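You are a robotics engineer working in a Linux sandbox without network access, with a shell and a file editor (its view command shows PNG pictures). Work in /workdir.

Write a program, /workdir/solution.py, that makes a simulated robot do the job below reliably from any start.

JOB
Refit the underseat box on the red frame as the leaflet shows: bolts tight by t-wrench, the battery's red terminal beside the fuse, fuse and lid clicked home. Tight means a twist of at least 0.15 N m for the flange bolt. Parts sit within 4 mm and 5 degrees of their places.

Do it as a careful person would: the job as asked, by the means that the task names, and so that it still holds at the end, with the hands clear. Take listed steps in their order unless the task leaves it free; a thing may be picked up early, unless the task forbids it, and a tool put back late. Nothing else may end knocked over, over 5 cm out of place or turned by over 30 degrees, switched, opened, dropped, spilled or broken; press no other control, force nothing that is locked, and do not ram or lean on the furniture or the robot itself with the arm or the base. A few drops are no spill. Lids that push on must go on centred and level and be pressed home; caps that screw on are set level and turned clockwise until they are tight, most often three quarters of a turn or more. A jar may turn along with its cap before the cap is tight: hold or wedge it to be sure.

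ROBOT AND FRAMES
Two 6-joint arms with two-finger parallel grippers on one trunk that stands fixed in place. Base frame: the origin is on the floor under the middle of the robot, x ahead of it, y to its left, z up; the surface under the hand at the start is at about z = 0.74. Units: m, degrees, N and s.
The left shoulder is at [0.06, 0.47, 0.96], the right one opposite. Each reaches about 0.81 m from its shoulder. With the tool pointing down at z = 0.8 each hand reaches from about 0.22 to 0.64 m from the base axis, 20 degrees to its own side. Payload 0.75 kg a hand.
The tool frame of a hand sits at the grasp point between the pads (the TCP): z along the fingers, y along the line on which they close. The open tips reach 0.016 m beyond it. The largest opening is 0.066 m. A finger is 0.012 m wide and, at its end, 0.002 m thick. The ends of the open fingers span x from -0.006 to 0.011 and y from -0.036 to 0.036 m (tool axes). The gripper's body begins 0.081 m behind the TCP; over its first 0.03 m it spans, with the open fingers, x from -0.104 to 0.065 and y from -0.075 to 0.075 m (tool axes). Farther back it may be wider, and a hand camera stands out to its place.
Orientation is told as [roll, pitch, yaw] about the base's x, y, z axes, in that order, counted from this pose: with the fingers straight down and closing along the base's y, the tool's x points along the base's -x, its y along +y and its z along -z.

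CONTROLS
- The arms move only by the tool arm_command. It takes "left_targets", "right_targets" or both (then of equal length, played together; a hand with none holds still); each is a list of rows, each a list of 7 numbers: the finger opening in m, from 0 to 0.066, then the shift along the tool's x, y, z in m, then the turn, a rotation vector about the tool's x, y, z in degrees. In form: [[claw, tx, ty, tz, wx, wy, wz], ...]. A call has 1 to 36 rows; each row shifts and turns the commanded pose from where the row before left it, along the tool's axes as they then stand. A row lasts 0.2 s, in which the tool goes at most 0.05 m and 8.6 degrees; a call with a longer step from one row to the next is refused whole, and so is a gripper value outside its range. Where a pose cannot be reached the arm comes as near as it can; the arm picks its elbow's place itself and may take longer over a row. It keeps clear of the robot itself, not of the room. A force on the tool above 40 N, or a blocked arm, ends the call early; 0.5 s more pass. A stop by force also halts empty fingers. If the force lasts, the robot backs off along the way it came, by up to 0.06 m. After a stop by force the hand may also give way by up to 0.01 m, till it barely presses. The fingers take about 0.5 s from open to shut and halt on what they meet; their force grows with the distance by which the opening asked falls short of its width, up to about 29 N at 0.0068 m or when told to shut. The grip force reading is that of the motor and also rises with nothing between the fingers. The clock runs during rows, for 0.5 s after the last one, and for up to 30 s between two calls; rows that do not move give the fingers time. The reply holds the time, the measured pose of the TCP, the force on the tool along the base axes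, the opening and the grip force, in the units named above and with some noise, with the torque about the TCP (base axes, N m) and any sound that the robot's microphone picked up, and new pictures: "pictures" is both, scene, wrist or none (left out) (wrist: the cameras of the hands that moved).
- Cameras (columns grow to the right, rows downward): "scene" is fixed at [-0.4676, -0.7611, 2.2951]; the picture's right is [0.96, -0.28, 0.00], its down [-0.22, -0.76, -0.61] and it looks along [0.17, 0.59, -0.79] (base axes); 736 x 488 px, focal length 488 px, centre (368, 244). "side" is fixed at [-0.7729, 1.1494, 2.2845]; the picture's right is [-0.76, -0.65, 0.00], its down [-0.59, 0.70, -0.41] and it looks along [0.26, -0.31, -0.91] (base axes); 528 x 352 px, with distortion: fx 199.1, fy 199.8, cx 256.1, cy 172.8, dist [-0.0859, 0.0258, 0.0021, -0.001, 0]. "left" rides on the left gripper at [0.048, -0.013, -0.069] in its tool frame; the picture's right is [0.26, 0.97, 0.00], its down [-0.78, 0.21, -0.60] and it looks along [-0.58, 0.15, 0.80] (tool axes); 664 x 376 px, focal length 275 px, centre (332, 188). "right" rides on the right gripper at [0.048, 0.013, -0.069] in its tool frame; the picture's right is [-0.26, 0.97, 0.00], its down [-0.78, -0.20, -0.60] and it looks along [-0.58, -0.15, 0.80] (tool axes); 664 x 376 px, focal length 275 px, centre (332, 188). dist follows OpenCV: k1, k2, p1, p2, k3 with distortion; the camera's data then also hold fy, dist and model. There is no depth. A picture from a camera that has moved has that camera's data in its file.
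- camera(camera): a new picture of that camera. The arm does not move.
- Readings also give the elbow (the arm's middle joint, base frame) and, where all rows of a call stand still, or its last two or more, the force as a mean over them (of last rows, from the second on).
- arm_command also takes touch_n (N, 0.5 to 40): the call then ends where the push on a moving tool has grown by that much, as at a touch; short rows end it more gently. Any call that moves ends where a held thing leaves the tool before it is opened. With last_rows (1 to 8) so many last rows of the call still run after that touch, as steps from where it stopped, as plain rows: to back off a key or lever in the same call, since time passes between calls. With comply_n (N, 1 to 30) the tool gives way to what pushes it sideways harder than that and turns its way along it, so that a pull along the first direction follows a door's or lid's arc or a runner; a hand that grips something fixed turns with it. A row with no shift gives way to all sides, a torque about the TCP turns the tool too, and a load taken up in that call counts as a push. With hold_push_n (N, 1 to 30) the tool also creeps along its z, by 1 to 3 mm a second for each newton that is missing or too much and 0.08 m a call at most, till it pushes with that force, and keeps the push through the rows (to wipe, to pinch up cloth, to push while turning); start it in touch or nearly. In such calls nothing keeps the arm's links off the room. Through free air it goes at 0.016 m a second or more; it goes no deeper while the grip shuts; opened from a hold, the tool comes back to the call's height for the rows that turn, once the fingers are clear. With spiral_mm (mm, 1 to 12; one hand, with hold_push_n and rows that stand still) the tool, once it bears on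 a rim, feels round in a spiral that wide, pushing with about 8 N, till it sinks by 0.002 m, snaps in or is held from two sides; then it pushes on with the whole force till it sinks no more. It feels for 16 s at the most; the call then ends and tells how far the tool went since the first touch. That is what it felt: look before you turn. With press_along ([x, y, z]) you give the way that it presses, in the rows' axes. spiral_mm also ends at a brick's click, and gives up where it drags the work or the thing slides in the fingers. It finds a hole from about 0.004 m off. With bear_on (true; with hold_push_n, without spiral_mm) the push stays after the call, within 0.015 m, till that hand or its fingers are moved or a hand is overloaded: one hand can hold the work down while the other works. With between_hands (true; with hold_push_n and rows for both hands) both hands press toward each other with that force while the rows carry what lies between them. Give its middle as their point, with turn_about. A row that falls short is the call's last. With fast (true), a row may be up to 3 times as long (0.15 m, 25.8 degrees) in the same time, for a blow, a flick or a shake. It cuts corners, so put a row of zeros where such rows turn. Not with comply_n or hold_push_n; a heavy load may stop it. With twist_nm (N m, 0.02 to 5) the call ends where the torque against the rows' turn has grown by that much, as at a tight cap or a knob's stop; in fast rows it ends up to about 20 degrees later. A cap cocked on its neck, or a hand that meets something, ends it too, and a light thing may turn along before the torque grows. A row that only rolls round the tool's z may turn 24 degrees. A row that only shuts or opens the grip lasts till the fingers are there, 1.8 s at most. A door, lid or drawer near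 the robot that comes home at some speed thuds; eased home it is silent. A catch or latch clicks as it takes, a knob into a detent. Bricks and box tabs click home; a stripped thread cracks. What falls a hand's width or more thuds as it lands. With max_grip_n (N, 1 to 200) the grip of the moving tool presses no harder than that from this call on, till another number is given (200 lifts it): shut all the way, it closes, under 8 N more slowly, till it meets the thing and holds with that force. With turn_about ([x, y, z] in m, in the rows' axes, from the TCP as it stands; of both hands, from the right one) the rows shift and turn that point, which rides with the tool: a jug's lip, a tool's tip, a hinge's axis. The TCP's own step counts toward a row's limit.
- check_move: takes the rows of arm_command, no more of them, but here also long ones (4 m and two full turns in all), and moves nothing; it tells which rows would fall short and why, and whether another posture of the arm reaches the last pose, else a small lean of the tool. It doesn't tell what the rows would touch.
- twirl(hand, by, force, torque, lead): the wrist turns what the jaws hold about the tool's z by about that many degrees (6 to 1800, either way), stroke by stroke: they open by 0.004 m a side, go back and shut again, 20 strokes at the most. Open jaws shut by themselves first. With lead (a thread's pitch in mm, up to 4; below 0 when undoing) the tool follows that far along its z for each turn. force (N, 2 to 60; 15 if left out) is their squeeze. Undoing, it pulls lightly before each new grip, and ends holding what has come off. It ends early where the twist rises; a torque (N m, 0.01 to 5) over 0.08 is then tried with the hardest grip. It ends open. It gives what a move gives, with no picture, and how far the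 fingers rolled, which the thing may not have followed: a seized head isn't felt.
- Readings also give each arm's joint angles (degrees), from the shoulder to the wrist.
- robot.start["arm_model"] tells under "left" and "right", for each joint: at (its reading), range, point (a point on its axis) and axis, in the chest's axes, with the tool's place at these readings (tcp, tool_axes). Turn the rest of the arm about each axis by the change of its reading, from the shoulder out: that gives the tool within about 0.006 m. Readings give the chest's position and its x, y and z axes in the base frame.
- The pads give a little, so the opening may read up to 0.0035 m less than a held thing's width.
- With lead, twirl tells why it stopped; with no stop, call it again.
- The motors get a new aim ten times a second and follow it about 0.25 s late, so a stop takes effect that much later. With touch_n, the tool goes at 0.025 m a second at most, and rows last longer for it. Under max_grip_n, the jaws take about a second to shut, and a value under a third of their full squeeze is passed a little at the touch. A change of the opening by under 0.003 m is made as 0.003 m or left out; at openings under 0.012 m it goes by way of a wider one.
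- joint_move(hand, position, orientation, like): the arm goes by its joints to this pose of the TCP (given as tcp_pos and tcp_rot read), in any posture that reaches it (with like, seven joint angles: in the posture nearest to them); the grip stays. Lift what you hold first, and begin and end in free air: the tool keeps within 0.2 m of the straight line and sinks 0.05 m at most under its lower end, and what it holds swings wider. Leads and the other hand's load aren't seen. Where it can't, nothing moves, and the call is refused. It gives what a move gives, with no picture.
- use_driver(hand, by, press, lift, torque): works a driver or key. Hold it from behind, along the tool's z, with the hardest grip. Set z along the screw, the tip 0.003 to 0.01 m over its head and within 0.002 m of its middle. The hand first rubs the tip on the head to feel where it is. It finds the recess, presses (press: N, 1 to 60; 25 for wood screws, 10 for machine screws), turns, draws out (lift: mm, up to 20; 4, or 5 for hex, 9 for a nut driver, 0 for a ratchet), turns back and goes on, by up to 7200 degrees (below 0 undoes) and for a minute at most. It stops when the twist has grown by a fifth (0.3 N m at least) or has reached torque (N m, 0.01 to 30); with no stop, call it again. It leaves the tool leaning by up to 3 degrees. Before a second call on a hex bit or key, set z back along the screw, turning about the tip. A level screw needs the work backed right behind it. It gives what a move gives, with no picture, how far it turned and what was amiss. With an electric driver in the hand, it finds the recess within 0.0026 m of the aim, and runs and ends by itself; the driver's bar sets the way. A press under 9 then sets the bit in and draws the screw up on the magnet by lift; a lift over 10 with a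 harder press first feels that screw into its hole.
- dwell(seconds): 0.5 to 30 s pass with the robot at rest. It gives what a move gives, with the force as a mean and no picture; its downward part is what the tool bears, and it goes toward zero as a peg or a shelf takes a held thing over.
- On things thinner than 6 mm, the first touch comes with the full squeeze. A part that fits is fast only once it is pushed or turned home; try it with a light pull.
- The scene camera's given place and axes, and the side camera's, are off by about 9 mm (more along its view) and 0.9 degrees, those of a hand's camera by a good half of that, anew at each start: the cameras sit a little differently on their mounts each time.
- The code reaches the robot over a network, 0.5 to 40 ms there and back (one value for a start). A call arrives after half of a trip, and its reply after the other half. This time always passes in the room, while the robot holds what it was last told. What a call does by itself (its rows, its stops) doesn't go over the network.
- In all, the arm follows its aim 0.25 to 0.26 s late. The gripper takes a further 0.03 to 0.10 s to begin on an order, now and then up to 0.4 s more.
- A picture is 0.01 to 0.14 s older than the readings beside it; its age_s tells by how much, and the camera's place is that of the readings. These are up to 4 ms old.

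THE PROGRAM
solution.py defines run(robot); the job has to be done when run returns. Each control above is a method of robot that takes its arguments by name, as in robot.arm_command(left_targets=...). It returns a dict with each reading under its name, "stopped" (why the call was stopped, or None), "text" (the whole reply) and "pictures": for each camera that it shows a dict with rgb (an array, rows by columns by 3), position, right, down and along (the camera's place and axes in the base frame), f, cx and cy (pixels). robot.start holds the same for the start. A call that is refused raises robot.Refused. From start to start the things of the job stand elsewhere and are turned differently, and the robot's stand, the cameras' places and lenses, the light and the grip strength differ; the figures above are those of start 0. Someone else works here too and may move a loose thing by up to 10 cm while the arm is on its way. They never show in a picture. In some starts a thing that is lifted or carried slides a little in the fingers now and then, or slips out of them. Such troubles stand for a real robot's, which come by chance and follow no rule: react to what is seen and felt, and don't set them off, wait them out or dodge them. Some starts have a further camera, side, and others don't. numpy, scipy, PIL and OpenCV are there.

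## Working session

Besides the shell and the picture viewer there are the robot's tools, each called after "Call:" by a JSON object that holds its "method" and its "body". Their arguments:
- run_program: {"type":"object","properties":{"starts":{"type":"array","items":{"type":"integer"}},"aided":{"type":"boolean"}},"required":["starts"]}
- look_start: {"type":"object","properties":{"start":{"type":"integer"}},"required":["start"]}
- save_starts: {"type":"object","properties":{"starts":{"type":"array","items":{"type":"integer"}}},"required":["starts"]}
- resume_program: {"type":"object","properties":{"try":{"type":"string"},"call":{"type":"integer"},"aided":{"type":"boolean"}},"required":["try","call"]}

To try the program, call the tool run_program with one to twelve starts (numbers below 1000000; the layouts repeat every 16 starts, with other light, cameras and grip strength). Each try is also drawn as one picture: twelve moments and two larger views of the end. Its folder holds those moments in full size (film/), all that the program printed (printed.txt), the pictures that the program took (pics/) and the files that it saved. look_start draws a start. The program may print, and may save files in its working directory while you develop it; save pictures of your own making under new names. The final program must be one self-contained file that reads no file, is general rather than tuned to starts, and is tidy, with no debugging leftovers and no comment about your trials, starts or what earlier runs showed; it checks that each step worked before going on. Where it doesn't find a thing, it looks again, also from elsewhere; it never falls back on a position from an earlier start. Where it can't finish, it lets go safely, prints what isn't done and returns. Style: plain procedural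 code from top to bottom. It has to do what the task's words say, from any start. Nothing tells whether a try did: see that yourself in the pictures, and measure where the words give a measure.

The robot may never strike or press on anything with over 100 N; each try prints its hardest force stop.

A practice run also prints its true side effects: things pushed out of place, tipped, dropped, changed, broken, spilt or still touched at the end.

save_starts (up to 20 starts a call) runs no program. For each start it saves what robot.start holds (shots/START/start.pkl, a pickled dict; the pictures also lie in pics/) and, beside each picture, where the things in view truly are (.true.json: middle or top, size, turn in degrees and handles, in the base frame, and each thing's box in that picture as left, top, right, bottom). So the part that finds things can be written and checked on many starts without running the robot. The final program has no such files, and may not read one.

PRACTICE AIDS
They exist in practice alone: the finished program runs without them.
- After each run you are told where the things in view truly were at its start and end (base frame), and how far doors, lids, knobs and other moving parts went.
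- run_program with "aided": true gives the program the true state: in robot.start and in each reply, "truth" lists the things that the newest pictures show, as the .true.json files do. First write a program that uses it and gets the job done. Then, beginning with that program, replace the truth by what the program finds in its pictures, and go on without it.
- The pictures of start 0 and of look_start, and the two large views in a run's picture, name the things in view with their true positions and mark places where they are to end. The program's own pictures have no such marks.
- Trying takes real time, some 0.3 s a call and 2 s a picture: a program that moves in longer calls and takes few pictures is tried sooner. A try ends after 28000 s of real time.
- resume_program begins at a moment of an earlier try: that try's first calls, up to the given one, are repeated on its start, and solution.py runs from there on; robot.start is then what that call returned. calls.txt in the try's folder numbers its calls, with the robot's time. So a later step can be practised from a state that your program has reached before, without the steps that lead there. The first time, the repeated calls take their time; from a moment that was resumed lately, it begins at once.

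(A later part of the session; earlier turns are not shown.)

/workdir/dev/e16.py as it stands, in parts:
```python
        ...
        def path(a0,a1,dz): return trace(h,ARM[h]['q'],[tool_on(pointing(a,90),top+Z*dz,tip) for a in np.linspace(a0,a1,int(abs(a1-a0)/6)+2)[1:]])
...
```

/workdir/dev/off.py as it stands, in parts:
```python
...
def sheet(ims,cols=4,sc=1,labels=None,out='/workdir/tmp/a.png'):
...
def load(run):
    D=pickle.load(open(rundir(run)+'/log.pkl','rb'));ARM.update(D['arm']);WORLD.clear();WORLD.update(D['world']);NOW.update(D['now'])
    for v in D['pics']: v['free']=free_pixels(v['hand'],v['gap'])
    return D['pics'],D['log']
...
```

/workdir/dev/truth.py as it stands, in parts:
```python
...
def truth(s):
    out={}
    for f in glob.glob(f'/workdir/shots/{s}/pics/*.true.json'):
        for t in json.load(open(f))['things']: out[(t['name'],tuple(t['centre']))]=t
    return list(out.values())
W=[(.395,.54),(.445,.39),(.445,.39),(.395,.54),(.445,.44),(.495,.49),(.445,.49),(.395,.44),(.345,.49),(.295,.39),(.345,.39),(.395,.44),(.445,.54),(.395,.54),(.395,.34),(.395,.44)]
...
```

View /workdir/runs/035_start0/film.png

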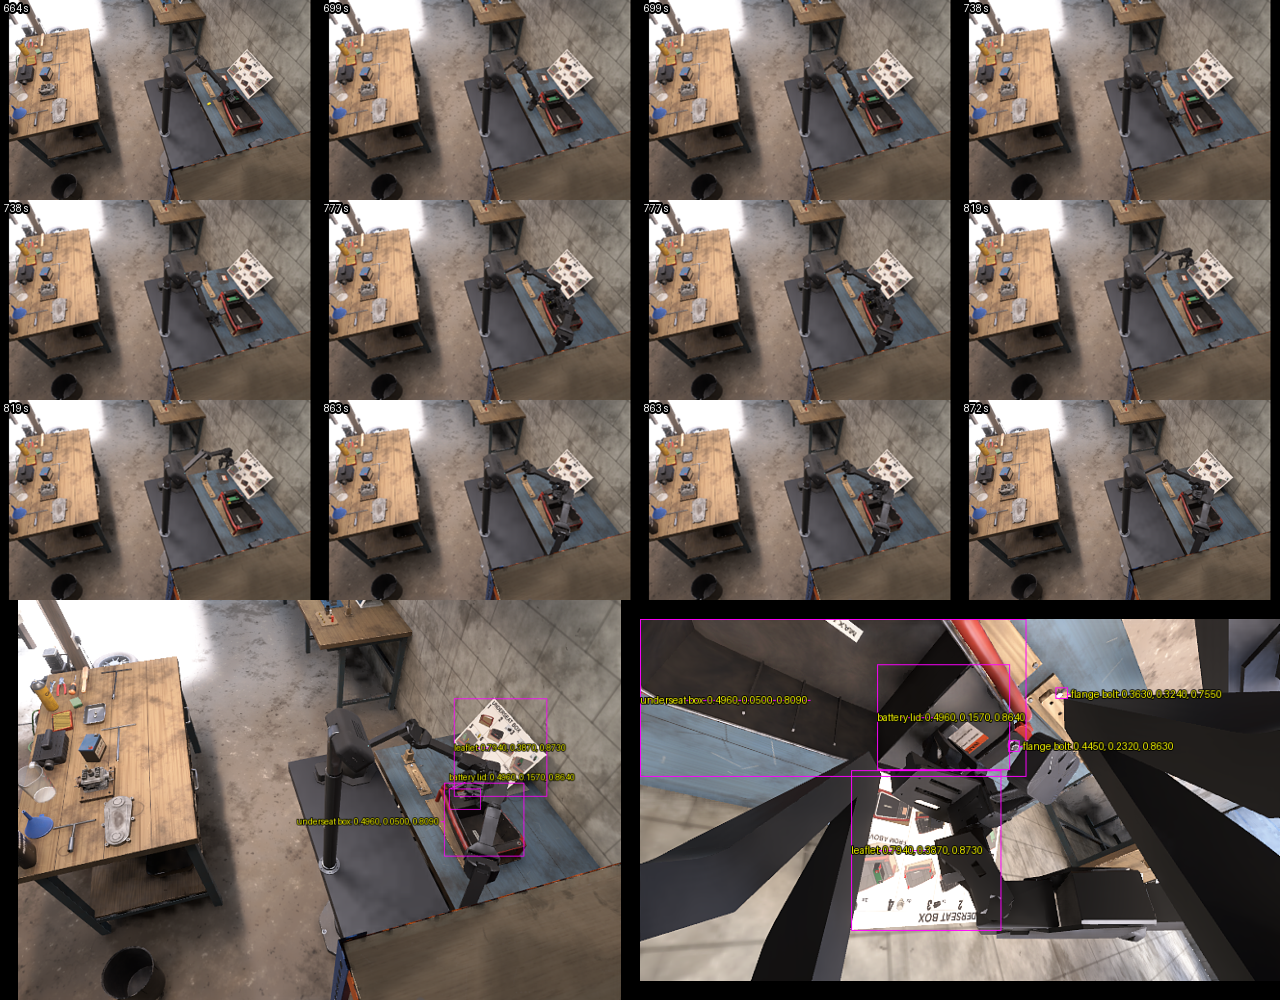

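```bash
cd /workdir; cat dev/truth.py; cat dev/ba0.py dev/kba.py; export OMP_NUM_THREADS=1; python - <<'EOF'
import sys,pickle;sys.path.insert(0,'dev')
from truth import truth,W
for s in range(16):
    S=pickle.load(open(f'shots/{s}/start.pkl','rb'))
    print(s,W[s],S['left_tcp_pos'],S['right_tcp_pos'],S['left_tcp_rot'],list(S['pictures']))
    print('    ',[(t['name'][:9],[round(c,3) for c in t['centre'][:2]],t['yaw']) for t in truth(s) if 'bolt' not in t['name']])
    print('    ',[([round(c,3) for c in t['centre']],t['tilt']) for t in truth(s) if 'bolt' in t['name']])
EOF
```

```text
import json,glob,numpy as np
def truth(s):
    out={}
    for f in glob.glob(f'/workdir/shots/{s}/pics/*.true.json'):
        for t in json.load(open(f))['things']: out[(t['name'],tuple(t['centre']))]=t
    return list(out.values())
W=[(.395,.54),(.445,.39),(.445,.39),(.395,.54),(.445,.44),(.495,.49),(.445,.49),(.395,.44),(.345,.49),(.295,.39),(.345,.39),(.395,.44),(.445,.54),(.395,.54),(.395,.34),(.395,.44)]
if __name__=='__main__':
    for s in range(16):
        T=truth(s);print(s,W[s])
        for n in('underseat box','slim battery','battery lid','fuse block','flange bolt'):
            print('    ',n,[(t['centre'],t['yaw'],t['tilt']) for t in T if t['name']==n])
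from ld import *
import cv2, scipy.sparse as sp, scipy.sparse.linalg as spl
F=275.4;CX=332-0.5;CY=188-0.5
K=np.array([[F,0,CX],[0,F,CY],[0,0,1]])
def finger_masks(V):
    M={}
    for h in('left','right'):
        for g in set(round(v['gap'],2) for v in V):
            ims=[v['rgb'].astype(np.float32).mean(2) for v in V if v['h']==h and round(v['gap'],2)==g]
            if len(ims)<6: continue
            m=np.percentile(np.array(ims),60,axis=0)<85
            m=cv2.morphologyEx(m.astype(np.uint8),cv2.MORPH_OPEN,np.ones((9,9)))
            M[h,g]=cv2.dilate(m,np.ones((15,15)))
    return M
def feats(v,mask,z=0.74,res=0.0008):
    T=v['T'];c=T[:3,3]
    # footprint
    d=T[:3,:3]@np.linalg.inv(K)@np.array([332,130,1]);ctr=c+d*(z-c[2])/min(d[2],-0.5)
    N=1000;x0,y0=ctr[0]-N*res/2,ctr[1]-N*res/2
    A=np.array([[0,res,x0-c[0]],[res,0,y0-c[1]],[0,0,z-c[2]]])
    H=K@T[:3,:3].T@A
    g=cv2.cvtColor(v['rgb'],cv2.COLOR_RGB2GRAY)
    w=cv2.warpPerspective(g,H,(N,N),flags=cv2.INTER_CUBIC|cv2.WARP_INVERSE_MAP,borderMode=cv2.BORDER_REPLICATE)
    ok=255*(1-mask);ok[:4]=0;ok[-4:]=0;ok[:,:4]=0;ok[:,-4:]=0
    m=cv2.warpPerspective(ok,H,(N,N),flags=cv2.INTER_NEAREST|cv2.WARP_INVERSE_MAP)
    uu,vv=np.meshgrid(np.arange(N),np.arange(N));dep=H[2,0]*uu+H[2,1]*vv+H[2,2]
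    m[(dep<0.02)|(dep>0.6)]=0
    s=cv2.SIFT_create(3000,contrastThreshold=0.008,edgeThreshold=8,enable_precise_upscale=True)
    kp=s.detect(cv2.GaussianBlur(w,(0,0),0.8),m)
    seen=set();k2=[]
    for k in kp:
        key=(round(k.pt[0]),round(k.pt[1]))
        if key in seen or k.size<2.5 or k.size>20: continue
        seen.add(key);k.angle=0;k2.append(k)
    kp,des=s.compute(w,k2)
    if not kp: return np.zeros((0,2)),np.zeros((0,128),np.float32)
    P=np.array([k.pt for k in kp]);p=np.c_[P,np.ones(len(P))]@H.T
    des=np.sqrt(des/des.sum(1,keepdims=True))
    return p[:,:2]/p[:,2:],des.astype(np.float32)
def rays(T,uv):
    d=np.c_[(uv[:,0]-CX)/F,(uv[:,1]-CY)/F,np.ones(len(uv))]@T[:3,:3].T
    return d/np.linalg.norm(d,axis=1,keepdims=True)
def project(T,P):
    p=(np.atleast_2d(P)-T[:3,3])@T[:3,:3]
    return np.c_[p[:,0]/p[:,2]*F+CX,p[:,1]/p[:,2]*F+CY]
def on_plane(T,uv,z):
    d=rays(T,np.atleast_2d(np.array(uv,float)));return T[:3,3]+d*((z-T[2,3])/d[:,2])[:,None]
def triang(Ts,uvs):
    A=np.zeros((3,3));b=np.zeros(3)
    for T,uv in zip(Ts,uvs):
        d=rays(T,np.array([uv],float))[0];M=np.eye(3)-np.outer(d,d);A+=M;b+=M@T[:3,3]
    return np.linalg.solve(A+1e-9*np.eye(3),b)
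def ba(Ts,T0,P,oi,oj,uv,sp_=0.015,sr=np.radians(3),iters=15,c=1.0):
    n=len(Ts);m=len(P);Ts=[t.copy() for t in Ts];P=P.copy()
    for it in range(iters):
        Rs=np.array([t[:3,:3] for t in Ts])[oi];cs=np.array([t[:3,3] for t in Ts])[oi]
        d=P[oj]-cs;p=np.einsum('nij,ni->nj',Rs,d)
        r=np.c_[p[:,0]/p[:,2]*F+CX,p[:,1]/p[:,2]*F+CY]-uv
        e=np.linalg.norm(r,axis=1);cc=max(c,20*0.6**it);w=1/np.sqrt(1+(e/cc)**2)/0.5
        Jp=np.zeros((len(r),2,3));Jp[:,0,0]=Jp[:,1,1]=F/p[:,2];Jp[:,0,2]=-F*p[:,0]/p[:,2]**2;Jp[:,1,2]=-F*p[:,1]/p[:,2]**2
        JP=np.einsum('nak,nik->nai',Jp,Rs)*w[:,None,None]
        Jr=np.cross(JP,d[:,None,:])
        rows=np.repeat(np.arange(2*len(r)),9)
        cols=np.repeat(np.c_[6*oi[:,None]+np.arange(6),6*n+3*oj[:,None]+np.arange(3)],2,axis=0).ravel()
        J=sp.csr_matrix((np.concatenate([-JP,Jr,JP],2).ravel(),(rows,cols)),shape=(2*len(r),6*n+3*m))
        pw=np.r_[np.tile([1/sp_]*3+[1/sr]*3,n),np.zeros(3*m)]
        pr=np.r_[np.concatenate([np.r_[t[:3,3]-t0[:3,3],np.radians(rvec(t[:3,:3]@t0[:3,:3].T))] for t,t0 in zip(Ts,T0)]),np.zeros(3*m)]
        H=(J.T@J+sp.diags(pw**2+np.r_[np.zeros(6*n),np.full(3*m,1e3)])).tocsc();g=J.T@(r*w[:,None]).ravel()+pw**2*pr
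        B=H[6*n:,6*n:].tobsr((3,3));Bi=sp.bsr_matrix((np.linalg.inv(B.data),B.indices,B.indptr),shape=B.shape).tocsr()
        W=H[:6*n,6*n:];WB=W@Bi
        Sx=(H[:6*n,:6*n]-WB@W.T).toarray()
        dx=-np.linalg.solve(Sx,g[:6*n]-WB@g[6*n:]);dP=-Bi@(g[6*n:]+W.T@dx)
        for i in range(n):
            Ts[i][:3,3]+=dx[6*i:6*i+3];Ts[i][:3,:3]=Rot.from_rotvec(dx[6*i+3:6*i+6]).as_matrix()@Ts[i][:3,:3]
        P+=dP.reshape(-1,3)
    return Ts,P,e
def tracks(FE,pairs):
    par={}
    def find(a):
        while par.setdefault(a,a)!=a: par[a]=par[par[a]];a=par[a]
        return a
    for i,j,a,b in pairs:
        for x,y in zip(a,b): par[find((i,x))]=find((j,y))
    G={}
    for k in list(par): G.setdefault(find(k),[]).append(k)
    out=[]
    for g in G.values():
        vs=[i for i,_ in g]
        g=[k for k in g if vs.count(k[0])==1]
        if len(g)>=2: out.append(g)
    return out
def match(V,FE,Ts,tol):
    pairs=[]
    for i in range(len(V)):
        for j in range(i):
            (a,da),(b,db)=FE[i],FE[j]
            if len(a)<5 or len(b)<5: continue
            A=on_plane(Ts[i],a,0.76);B=on_plane(Ts[j],b,0.76)
            D=np.linalg.norm(A[:,None,:2]-B[None,:,:2],axis=2)
            Sm=da@db.T;Sm[D>0.09]=0
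            k=Sm.argmax(1);s=Sm[np.arange(len(a)),k];S2=Sm.copy();S2[np.arange(len(a)),k]=0
            ok=(Sm.argmax(0)[k]==np.arange(len(a)))&(s>0.9)&((1-s)<0.6*(1-S2.max(1)))
            ia=np.where(ok)[0];ib=k[ok]
            if len(ia)<8: continue
            if tol is None:
                H,inl=cv2.findHomography(a[ia],b[ib],cv2.RANSAC,2.5)
                if H is None or inl.sum()<10: continue
                inl=inl.ravel()>0
            else:
                ra,rb=rays(Ts[i],a[ia]),rays(Ts[j],b[ib]);t=Ts[j][:3,3]-Ts[i][:3,3]
                if np.linalg.norm(t)<0.01: continue
                nn=np.cross(t,ra);nn/=np.linalg.norm(nn,axis=1,keepdims=True)
                inl=np.abs((nn*rb).sum(1))*F<tol
                if inl.sum()<5: continue
            pairs.append((i,j,ia[inl],ib[inl]))
    return pairs
def solve(V,FE):
    T0=[v['T'] for v in V];Ts=T0
    for tol in (None,4,1.5):
        pairs=match(V,FE,Ts,tol);tr=tracks(FE,pairs)
        if tol is None: P=np.array([np.mean([on_plane(Ts[i],FE[i][0][k],0.745)[0] for i,k in g],0) for g in tr])
        else:
            tr=[g for g in tr if len(g)>=3]
            P=np.array([triang([Ts[i] for i,k in g],[FE[i][0][k] for i,k in g]) for g in tr])
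            ok=(P[:,2]>0.7)&(P[:,2]<1.02);P=P[ok];tr=[g for g,o in zip(tr,ok) if o]
        oi=np.array([i for g in tr for i,k in g]);oj=np.array([j for j,g in enumerate(tr) for _ in g]);uv=np.array([FE[i][0][k] for g in tr for i,k in g])
        Ts,P,e=ba(Ts,T0,P,oi,oj,uv)
        cnt=np.bincount(oi[e<1.5],minlength=len(V))
        print(len(pairs),len(tr),len(e),np.median(e),(e<1.5).mean(),cnt)
    return Ts,P,oi,oj,uv,e,cnt
if __name__=='__main__':
    run=sys.argv[1]
    V=views(run);M=finger_masks(V)
    V=[v for v in V if (v['h'],round(v['gap'],2)) in M]
    FE=[feats(v,M[v['h'],round(v['gap'],2)].copy()) for v in V]
    print([len(f[0]) for f in FE])
    R=solve(V,FE)
    pickle.dump((V,R),open(f'/workdir/tmp/ba_{run}.pkl','wb'))
    for v,T,c in zip(V,R[0],R[-1]): print(v['h'][0],c,v['q'],((T-v['T'])[:3,3]*1000).round(1),rvec(T[:3,:3]@v['T'][:3,:3].T).round(2))
from ld import *
import scipy.sparse as sp, cv2
def ex(v): return pose(Rot.from_rotvec(np.radians(v[3:])).as_matrix(),v[:3]/1000)
def chain(h,q):
    R=rz(q[0]);ax=[Z,R[:,1]];pt=[SH[h],SH[h]]
    R=R@ry(q[1]);p=SH[h]+R@UP;ax.append(R[:,1]);pt.append(p)
    R=R@ry(q[2]);w=p+R[:,2]*FORE;ax.append(R[:,2]);pt.append(w)
    R=R@rz(q[3]);ax.append(R[:,1]);pt.append(w)
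    R=R@ry(q[4]);ax.append(R[:,2]);pt.append(w)
    R=R@rz(q[5])
    return np.array(ax),np.array(pt),R,p,w
def grav(h,q):
    ax,pt,R,el,w=chain(h,q)
    ms=[(0.8,SH[h]+0.7*(el-SH[h]),1),(0.35,el+0.35*(w-el),2),(0.45,el+0.85*(w-el),3),(0.85,w+R@np.array([0.0,0,0.07]),5)]
    return np.array([sum(ax[j]@np.cross(c-pt[j],[0,0,-9.81*m]) for m,c,k in ms if k>=j) for j in range(6)])
NP=48
def model(v,x):
    x=x.reshape(-1,6);h=v['h'];q=v['qs']
    return pose(np.eye(3),SH[h])@ex(x[1])@pose(np.eye(3),-SH[h])@fk(h,q+x[2]+x[3]*v['g']+x[4]*v['s']+x[5]*v['f1']+x[6]*v['f2']+x[7]*v['f3'])@ex(x[0])@v['M0']
def dT(A,B): return np.r_[(A-B)[:3,3],Rot.from_matrix(A[:3,:3]@B[:3,:3].T).as_rotvec()]
def kba(V,Ts,P,oi,oj,uv,flat,sig,isig,sp_=0.0005,sr=np.radians(0.1),iters=8,th=None):
    n=len(Ts);m=len(P);Ts=[t.copy() for t in Ts];P=P.copy()
    hi=np.array([v['h']=='right' for v in V]).astype(int)
    th=np.zeros((2,NP)) if th is None else th.copy();kk=np.zeros((2,4));N=6*n+8+2*NP
    for it in range(iters):
        Rs=np.array([t[:3,:3] for t in Ts])[oi];cs=np.array([t[:3,3] for t in Ts])[oi];k=kk[hi[oi]]
        d=P[oj]-cs;p=np.einsum('nij,ni->nj',Rs,d);xy=p[:,:2]/p[:,2:];r2=(xy**2).sum(1,keepdims=True)
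        F=275.4
        r=xy*(F+k[:,:1]+F*k[:,3:]*r2)+[331.5,187.5]+k[:,1:3]-uv
        e=np.linalg.norm(r,axis=1);w=1/np.sqrt(1+(e/0.7)**2)/0.4
        Jp=np.zeros((len(r),2,3));Jp[:,0,0]=Jp[:,1,1]=F/p[:,2];Jp[:,:,2]=-F*xy/p[:,2:]
        JP=np.einsum('nak,nik->nai',Jp,Rs);Jr=np.cross(JP,d[:,None,:])
        Jk=np.zeros((len(r),2,4));Jk[:,:,0]=xy;Jk[:,0,1]=1;Jk[:,1,2]=1;Jk[:,:,3]=F*xy*r2
        rows=np.repeat(np.arange(2*len(r)),13)
        cols=np.repeat(np.c_[6*oi[:,None]+np.arange(6),6*n+4*hi[oi][:,None]+np.arange(4),N+3*oj[:,None]+np.arange(3)],2,axis=0).ravel()
        J=sp.csr_matrix(((np.concatenate([-JP,Jr,Jk,JP],2)*w[:,None,None]).ravel(),(rows,cols)),shape=(2*len(r),N+3*m))
        dz=P[:,2]-0.74;wz=flat/0.0005**2/(1+(dz/max(0.001,0.01*0.5**it))**2)
        pw=np.full((m,3),1e3);pw[:,2]+=wz;gz=np.zeros((m,3));gz[:,2]=wz*dz
        H=(J.T@J+sp.diags(np.r_[np.zeros(N),pw.ravel()])).tocsc();g=J.T@(r*w[:,None]).ravel()+np.r_[np.zeros(N),gz.ravel()]
        B=H[N:,N:].tobsr((3,3));Bi=sp.bsr_matrix((np.linalg.inv(B.data),B.indices,B.indptr),shape=B.shape).tocsr()
        W=H[:N,N:];WB=W@Bi
        Sx=(H[:N,:N]-WB@W.T).toarray();gx=g[:N]-WB@g[N:]
        wv=np.r_[[1/sp_]*3,[1/sr]*3];dev=[]
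        for i,v in enumerate(V):
            x=th[hi[i]];M=model(v,x);A=np.zeros((6,N));A[:,6*i:6*i+6]=np.eye(6);o=6*n+8+NP*hi[i]
            for a in np.where(sig>0)[0]:
                y=x.copy();y[a]+=0.01;A[:,o+a]=-dT(model(v,y),M)/0.01
            rr=dT(Ts[i],M);dev.append(rr);A*=wv[:,None];Sx+=A.T@A;gx+=A.T@(rr*wv)
        s=np.maximum(np.r_[isig,isig,sig,sig],1e-6);ii=np.arange(6*n,N)
        Sx[ii,ii]+=1/s**2;gx[ii]+=np.r_[kk.ravel(),th.ravel()]/s**2
        dx=-np.linalg.solve(Sx,gx);dP=-Bi@(g[N:]+W.T@dx)
        for i in range(n):
            Ts[i][:3,3]+=dx[6*i:6*i+3];Ts[i][:3,:3]=Rot.from_rotvec(dx[6*i+3:6*i+6]).as_matrix()@Ts[i][:3,:3]
        P+=dP.reshape(-1,3);kk+=dx[6*n:6*n+8].reshape(2,4);th+=dx[6*n+8:].reshape(2,NP)
    dev=np.array(dev);sd=np.sqrt(np.diag(np.linalg.inv(Sx)))[6*n+8:].reshape(2,-1,6)
    for a in (0,1):
        if (hi==a).any(): print(' dev mm',(dev[hi==a,:3].std(0)*1000).round(2),'deg',np.degrees(dev[hi==a,3:].std(0)).round(3),'intr',kk[a])
    print(' med',np.median(e).round(3),'flat',np.median(np.abs(P[flat>0,2]-0.74)).round(5))
    return Ts,P,th,kk,dev,sd
def prep(V):
    M0={}
    for h in('left','right'):
        Ms=[inv(v['tcp'])@v['T'] for v in V if v['h']==h]
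        if Ms: M0[h]=pose(Rot.from_matrix([m[:3,:3] for m in Ms]).mean().as_matrix(),np.mean([m[:3,3] for m in Ms],0))
    for v in V:
        h=v['h'];v['M0']=M0[h];v['qs']=ik(h,v['T']@inv(M0[h]),v['q'],-5);v['g']=grav(h,v['qs'])
        v['s']=np.clip((v['qs']-ik(h,v['cmd'],v['q'],-5))/0.3,-1,1);v['f1']=np.tanh(v['g']/0.03)
        v['f2']=np.sin(np.radians(v['qs']));v['f3']=np.cos(np.radians(v['qs']))
def blue(V,P,oi,oj,uv):
    sc=np.zeros(len(P));n=np.zeros(len(P))
    for i,v in enumerate(V):
        im=cv2.GaussianBlur(v['rgb'].astype(np.float32),(0,0),1.5)
        b=cv2.erode(((im[...,2]-im[...,0])/(im.sum(2)+10)),np.ones((9,9)))
        s=oi==i;u=uv[s].round().astype(int);np.add.at(sc,oj[s],b[u[:,1],u[:,0]]>0.0);np.add.at(n,oj[s],1)
    return (sc>0.6*n)*1.0
if __name__=='__main__':
    V,(Ts,P,oi,oj,uv,e,cnt)=pickle.load(open('/workdir/tmp/ba_004_start0.pkl','rb'))
    ok=e<2;oi,oj,uv=oi[ok],oj[ok],uv[ok]
    prep(V);flat=blue(V,P,oi,oj,uv);print(flat.sum())
    def sg(**k):
        d=dict(m=[5,5,5,.7,.7,.7],b=[0]*6,o=[1]*6,g=[0]*6,s=[0]*6,f1=[0]*6,f2=[0]*6,f3=[0]*6);d.update(k);return np.ravel(list(d.values())).astype(float)
    for name,sig,isig in [('off',sg(),[0]*4),('grav',sg(g=[1]*6),[0]*4),('grav+intr',sg(g=[1]*6),[3,3,3,.02]),('grav+intr+base',sg(g=[1]*6,b=[3,3,3,.5,.5,.5]),[3,3,3,.02]),('grav+intr+s+f1',sg(g=[1]*6,s=[.3]*6,f1=[.3]*6),[3,3,3,.02])]:
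        print(name)
        R=kba(V,Ts,P,oi,oj,uv,flat,sig,np.array(isig,float))
        use=sig.reshape(-1,6).any(1)
        print(np.c_[R[2][0].reshape(-1,6)[use],R[2][1].reshape(-1,6)[use]].round(2))
        pickle.dump((V,R,oi,oj,uv,flat),open(f'/workdir/tmp/kba_{name}.pkl','wb'))
0 (0.395, 0.54) [0.4447, 0.3825, 1.0514] [0.2883, 0.0085, 1.0016] [0.2, 0.9, 0.0] ['scene', 'right', 'left', 'side']
     [('underseat', [0.55, -0.319], -29.0), ('slim batt', [0.544, 0.352], -114.0), ('fuse bloc', [0.307, 0.223], -166.0), ('battery l', [0.597, 0.506], 169.0), ('short t-w', [0.395, 0.54], 0.0), ('leaflet', [0.794, 0.387], -88.0)]
     [([0.442, 0.474, 0.747], 106), ([0.388, 0.484, 0.755], 100), ([0.429, 0.415, 0.747], 106)]
1 (0.445, 0.39) [0.3054, 0.1789, 1.1048] [0.3365, -0.1033, 1.0291] [0.7, 0.6, -0.1] ['scene', 'right', 'left', 'side']
     [('underseat', [0.561, -0.474], -5.0), ('slim batt', [0.625, 0.154], 74.0), ('fuse bloc', [0.472, 0.202], 7.0), ('battery l', [0.589, 0.307], -94.0), ('short t-w', [0.445, 0.39], 0.0)]
     [([0.354, 0.322, 0.747], 106), ([0.394, 0.195, 0.749], 180), ([0.341, 0.216, 0.747], 106), ([0.375, 0.156, 0.747], 106)]
2 (0.445, 0.39) [0.2625, 0.1216, 1.0824] [0.3645, -0.2029, 1.0266] [0.7, 0.4, -0.2] ['scene', 'right', 'left', 'side']
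     [('underseat', [0.626, -0.512], 30.0), ('slim batt', [0.647, 0.164], -49.0), ('fuse bloc', [0.352, 0.134], -7.0), ('battery l', [0.574, 0.292], -92.0), ('short t-w', [0.445, 0.39], 0.0)]
     [([0.389, 0.214, 0.746], 65), ([0.359, 0.253, 0.747], 106), ([0.475, 0.179, 0.747], 106), ([0.387, 0.081, 0.747], 106)]
3 (0.395, 0.54) [0.3836, 0.4062, 1.06] [0.2886, -0.0089, 1.0424] [0.2, 0.8, 0.0] ['scene', 'right', 'left', 'side']
     [('underseat', [0.541, -0.334], 166.0), ('slim batt', [0.627, 0.317], -84.0), ('fuse bloc', [0.497, 0.318], 175.0), ('battery l', [0.575, 0.446], -97.0), ('short t-w', [0.395, 0.54], 0.0)]
     [([0.454, 0.346, 0.747], 106)]
4 (0.445, 0.44) [0.3321, 0.1205, 1.0035] [0.2752, -0.0872, 1.061] [0.7, 0.5, -0.2] ['scene', 'right', 'left', 'side']
     [('underseat', [0.699, -0.452], -178.0), ('slim batt', [0.663, 0.227], -80.0), ('fuse bloc', [0.352, -0.098], -123.0), ('battery l', [0.633, 0.342], -94.0), ('short t-w', [0.445, 0.44], 0.0)]
     [([0.409, 0.264, 0.755], 107), ([0.483, 0.251, 0.747], 100), ([0.384, 0.184, 0.747], 106)]
5 (0.495, 0.49) [0.3664, 0.2003, 1.004] [0.3487, -0.0512, 1.0024] [0.5, 0.6, -0.1] ['scene', 'right', 'left', 'side']
     [('underseat', [0.514, -0.381], -94.0), ('slim batt', [0.719, 0.259], -122.0), ('fuse bloc', [0.381, 0.125], 139.0), ('battery l', [0.651, 0.385], -93.0), ('short t-w', [0.495, 0.49], 0.0)]
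     [([0.482, 0.405, 0.755], 100), ([0.531, 0.334, 0.747], 106), ([0.401, 0.307, 0.747], 106), ([0.452, 0.215, 0.747], 106)]
6 (0.445, 0.49) [0.3247, 0.2635, 1.0814] [0.2851, -0.0427, 1.0794] [0.6, 0.6, -0.3] ['scene', 'right', 'left', 'side']
     [('underseat', [0.494, -0.441], 26.0), ('slim batt', [0.635, 0.254], -92.0), ('fuse bloc', [0.501, 0.393], -92.0), ('battery l', [0.625, 0.407], 93.0), ('short t-w', [0.445, 0.49], 0.0)]
     [([0.433, 0.433, 0.755], 100), ([0.388, 0.273, 0.749], 180), ([0.482, 0.327, 0.747], 106), ([0.487, 0.235, 0.747], 106)]
7 (0.395, 0.44) [0.3512, 0.2271, 1.084] [0.345, -0.0723, 1.0026] [0.6, 0.7, -0.1] ['scene', 'right', 'left', 'side']
     [('underseat', [0.606, -0.415], -7.0), ('slim batt', [0.605, 0.231], -91.0), ('fuse bloc', [0.424, 0.314], 0.0), ('battery l', [0.617, 0.357], -1.0), ('short t-w', [0.395, 0.44], 0.0)]
     [([0.369, 0.386, 0.755], 106), ([0.322, 0.339, 0.747], 106), ([0.431, 0.241, 0.747], 106), ([0.523, 0.297, 0.747], 106)]
8 (0.345, 0.49) [0.404, 0.397, 1.0705] [0.2867, -0.0282, 1.058] [0.1, 0.8, 0.0] ['scene', 'right', 'left', 'side']
     [('underseat', [0.5, -0.385], -77.0), ('slim batt', [0.521, 0.267], -153.0), ('fuse bloc', [0.419, 0.27], 106.0), ('battery l', [0.546, 0.447], 146.0), ('short t-w', [0.345, 0.49], 0.0)]
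     [([0.414, 0.345, 0.747], 106)]
9 (0.295, 0.39) [0.3287, 0.2586, 1.1247] [0.347, -0.0617, 1.0023] [0.5, 0.6, -0.1] ['scene', 'right', 'left', 'side']
     [('underseat', [0.579, -0.433], -178.0), ('slim batt', [0.536, 0.149], -97.0), ('fuse bloc', [0.465, 0.394], 80.0), ('battery l', [0.445, 0.286], -90.0), ('short t-w', [0.295, 0.39], 0.0), ('leaflet', [0.713, 0.119], -90.0)]
     [([0.321, 0.325, 0.75], 175), ([0.331, 0.22, 0.746], 65), ([0.418, 0.211, 0.747], 106), ([0.309, 0.125, 0.747], 106)]
10 (0.345, 0.39) [0.3069, 0.176, 1.0584] [0.3387, -0.0962, 1.0031] [0.6, 0.4, -0.1] ['scene', 'right', 'left', 'side']
     [('underseat', [0.521, -0.479], -136.0), ('slim batt', [0.514, 0.165], -18.0), ('fuse bloc', [0.405, 0.282], -127.0), ('battery l', [0.56, 0.34], 72.0), ('short t-w', [0.345, 0.39], 0.0)]
     [([0.399, 0.213, 0.747], 101), ([0.363, 0.265, 0.755], 100), ([0.412, 0.188, 0.747], 100), ([0.298, 0.242, 0.749], 177)]
11 (0.395, 0.44) [0.3611, 0.2093, 1.0588] [0.35, -0.0374, 1.0017] [0.5, 0.7, -0.1] ['scene', 'right', 'left', 'side']
     [('underseat', [0.428, -0.434], 88.0), ('slim batt', [0.635, 0.206], 61.0), ('fuse bloc', [0.307, 0.36], -142.0), ('battery l', [0.583, 0.337], -90.0), ('short t-w', [0.395, 0.44], 0.0)]
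     [([0.427, 0.347, 0.746], 65), ([0.36, 0.284, 0.755], 100), ([0.461, 0.221, 0.747], 106), ([0.46, 0.188, 0.747], 106)]
12 (0.445, 0.54) [0.3353, 0.3121, 1.0826] [0.3509, -0.0294, 1.0016] [0.4, 0.6, -0.1] ['scene', 'right', 'left', 'side']
     [('underseat', [0.598, -0.349], 161.0), ('slim batt', [0.55, 0.326], -111.0), ('fuse bloc', [0.693, 0.316], -48.0), ('battery l', [0.586, 0.446], -92.0), ('short t-w', [0.445, 0.54], 0.0)]
     [([0.457, 0.403, 0.755], 100), ([0.363, 0.358, 0.747], 106), ([0.394, 0.39, 0.747], 99), ([0.356, 0.312, 0.747], 106)]
13 (0.395, 0.54) [0.3592, 0.2733, 1.062] [0.3506, -0.0357, 1.002] [0.4, 0.7, -0.2] ['scene', 'right', 'left', 'side']
     [('underseat', [0.468, -0.344], -19.0), ('slim batt', [0.606, 0.329], -71.0), ('fuse bloc', [0.518, 0.188], 119.0), ('battery l', [0.597, 0.517], 160.0), ('short t-w', [0.395, 0.54], 0.0)]
     [([0.403, 0.461, 0.755], 100), ([0.423, 0.368, 0.749], 180), ([0.493, 0.35, 0.747], 106), ([0.397, 0.283, 0.747], 106)]
14 (0.395, 0.34) [0.3233, 0.1422, 1.0629] [0.3786, -0.175, 1.0038] [0.6, 0.5, -0.2] ['scene', 'right', 'left', 'side']
     [('underseat', [0.531, -0.471], -7.0), ('slim batt', [0.639, 0.103], 13.0), ('fuse bloc', [0.318, 0.099], 106.0), ('battery l', [0.61, 0.293], 139.0), ('short t-w', [0.395, 0.34], 0.0)]
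     [([0.432, 0.277, 0.747], 100), ([0.438, 0.132, 0.746], 65), ([0.517, 0.166, 0.747], 106), ([0.389, 0.081, 0.747], 100)]
15 (0.395, 0.44) [0.3178, 0.1536, 1.038] [0.2792, -0.07, 1.0546] [0.6, 0.6, -0.1] ['scene', 'right', 'left', 'side']
     [('underseat', [0.527, -0.423], 178.0), ('slim batt', [0.595, 0.213], 94.0), ('fuse bloc', [0.285, 0.104], 148.0), ('battery l', [0.605, 0.358], -81.0), ('short t-w', [0.395, 0.44], 0.0)]
     [([0.327, 0.301, 0.747], 106), ([0.456, 0.285, 0.746], 64), ([0.442, 0.234, 0.747], 106), ([0.489, 0.187, 0.747], 106)]
```

```bash
cd /workdir; export OMP_NUM_THREADS=1; cat > tmp/t6.py <<'EOF'
exec(open('/workdir/dev/off.py').read())
ims=[]
for s in range(16):
    S=pickle.load(open(f'shots/{s}/start.pkl','rb'));p=S['pictures']['scene']
    ims.append(p['rgb'][60:470,290:736]);print(s,np.round(p['position'],2),np.round(p['along'],2),p['f'],p['rgb'].shape)
sheet(ims,4,0.85,range(16))
EOF
python tmp/t6.py
```

```text
0 [-0.47 -0.76  2.3 ] [ 0.17  0.59 -0.79] 488.4 (488, 736, 3)
1 [-0.36  1.18  2.23] [ 0.02 -0.55 -0.84] 447.5 (488, 736, 3)
2 [-0.44  1.72  2.18] [ 0.04 -0.74 -0.67] 553.6 (488, 736, 3)
3 [-0.5   1.49  2.08] [ 0.06 -0.63 -0.77] 436.0 (488, 736, 3)
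4 [-0.8   1.42  1.92] [ 0.26 -0.62 -0.74] 383.2 (488, 736, 3)
5 [-0.79  1.27  2.05] [ 0.29 -0.46 -0.84] 319.7 (488, 736, 3)
6 [-0.12  1.34  2.16] [-0.11 -0.63 -0.77] 400.7 (488, 736, 3)
7 [-0.82  1.44  1.91] [ 0.23 -0.64 -0.74] 421.2 (488, 736, 3)
8 [-0.08  1.23  2.25] [-0.17 -0.53 -0.83] 416.1 (488, 736, 3)
9 [-0.96 -0.77  2.21] [ 0.42  0.59 -0.69] 410.7 (488, 736, 3)
10 [-1.24 -1.    1.85] [ 0.49  0.71 -0.5 ] 482.4 (488, 736, 3)
11 [-0.85  1.74  2.03] [ 0.24 -0.71 -0.66] 584.3 (488, 736, 3)
12 [-0.15  2.05  1.92] [-0.09 -0.85 -0.52] 485.7 (488, 736, 3)
13 [0.02 1.58 1.92] [-0.22 -0.73 -0.65] 380.6 (488, 736, 3)
14 [-1.31  1.86  2.19] [ 0.42 -0.67 -0.61] 670.1 (488, 736, 3)
15 [-0.16  1.28  2.19] [-0.12 -0.61 -0.78] 412.1 (488, 736, 3)
```

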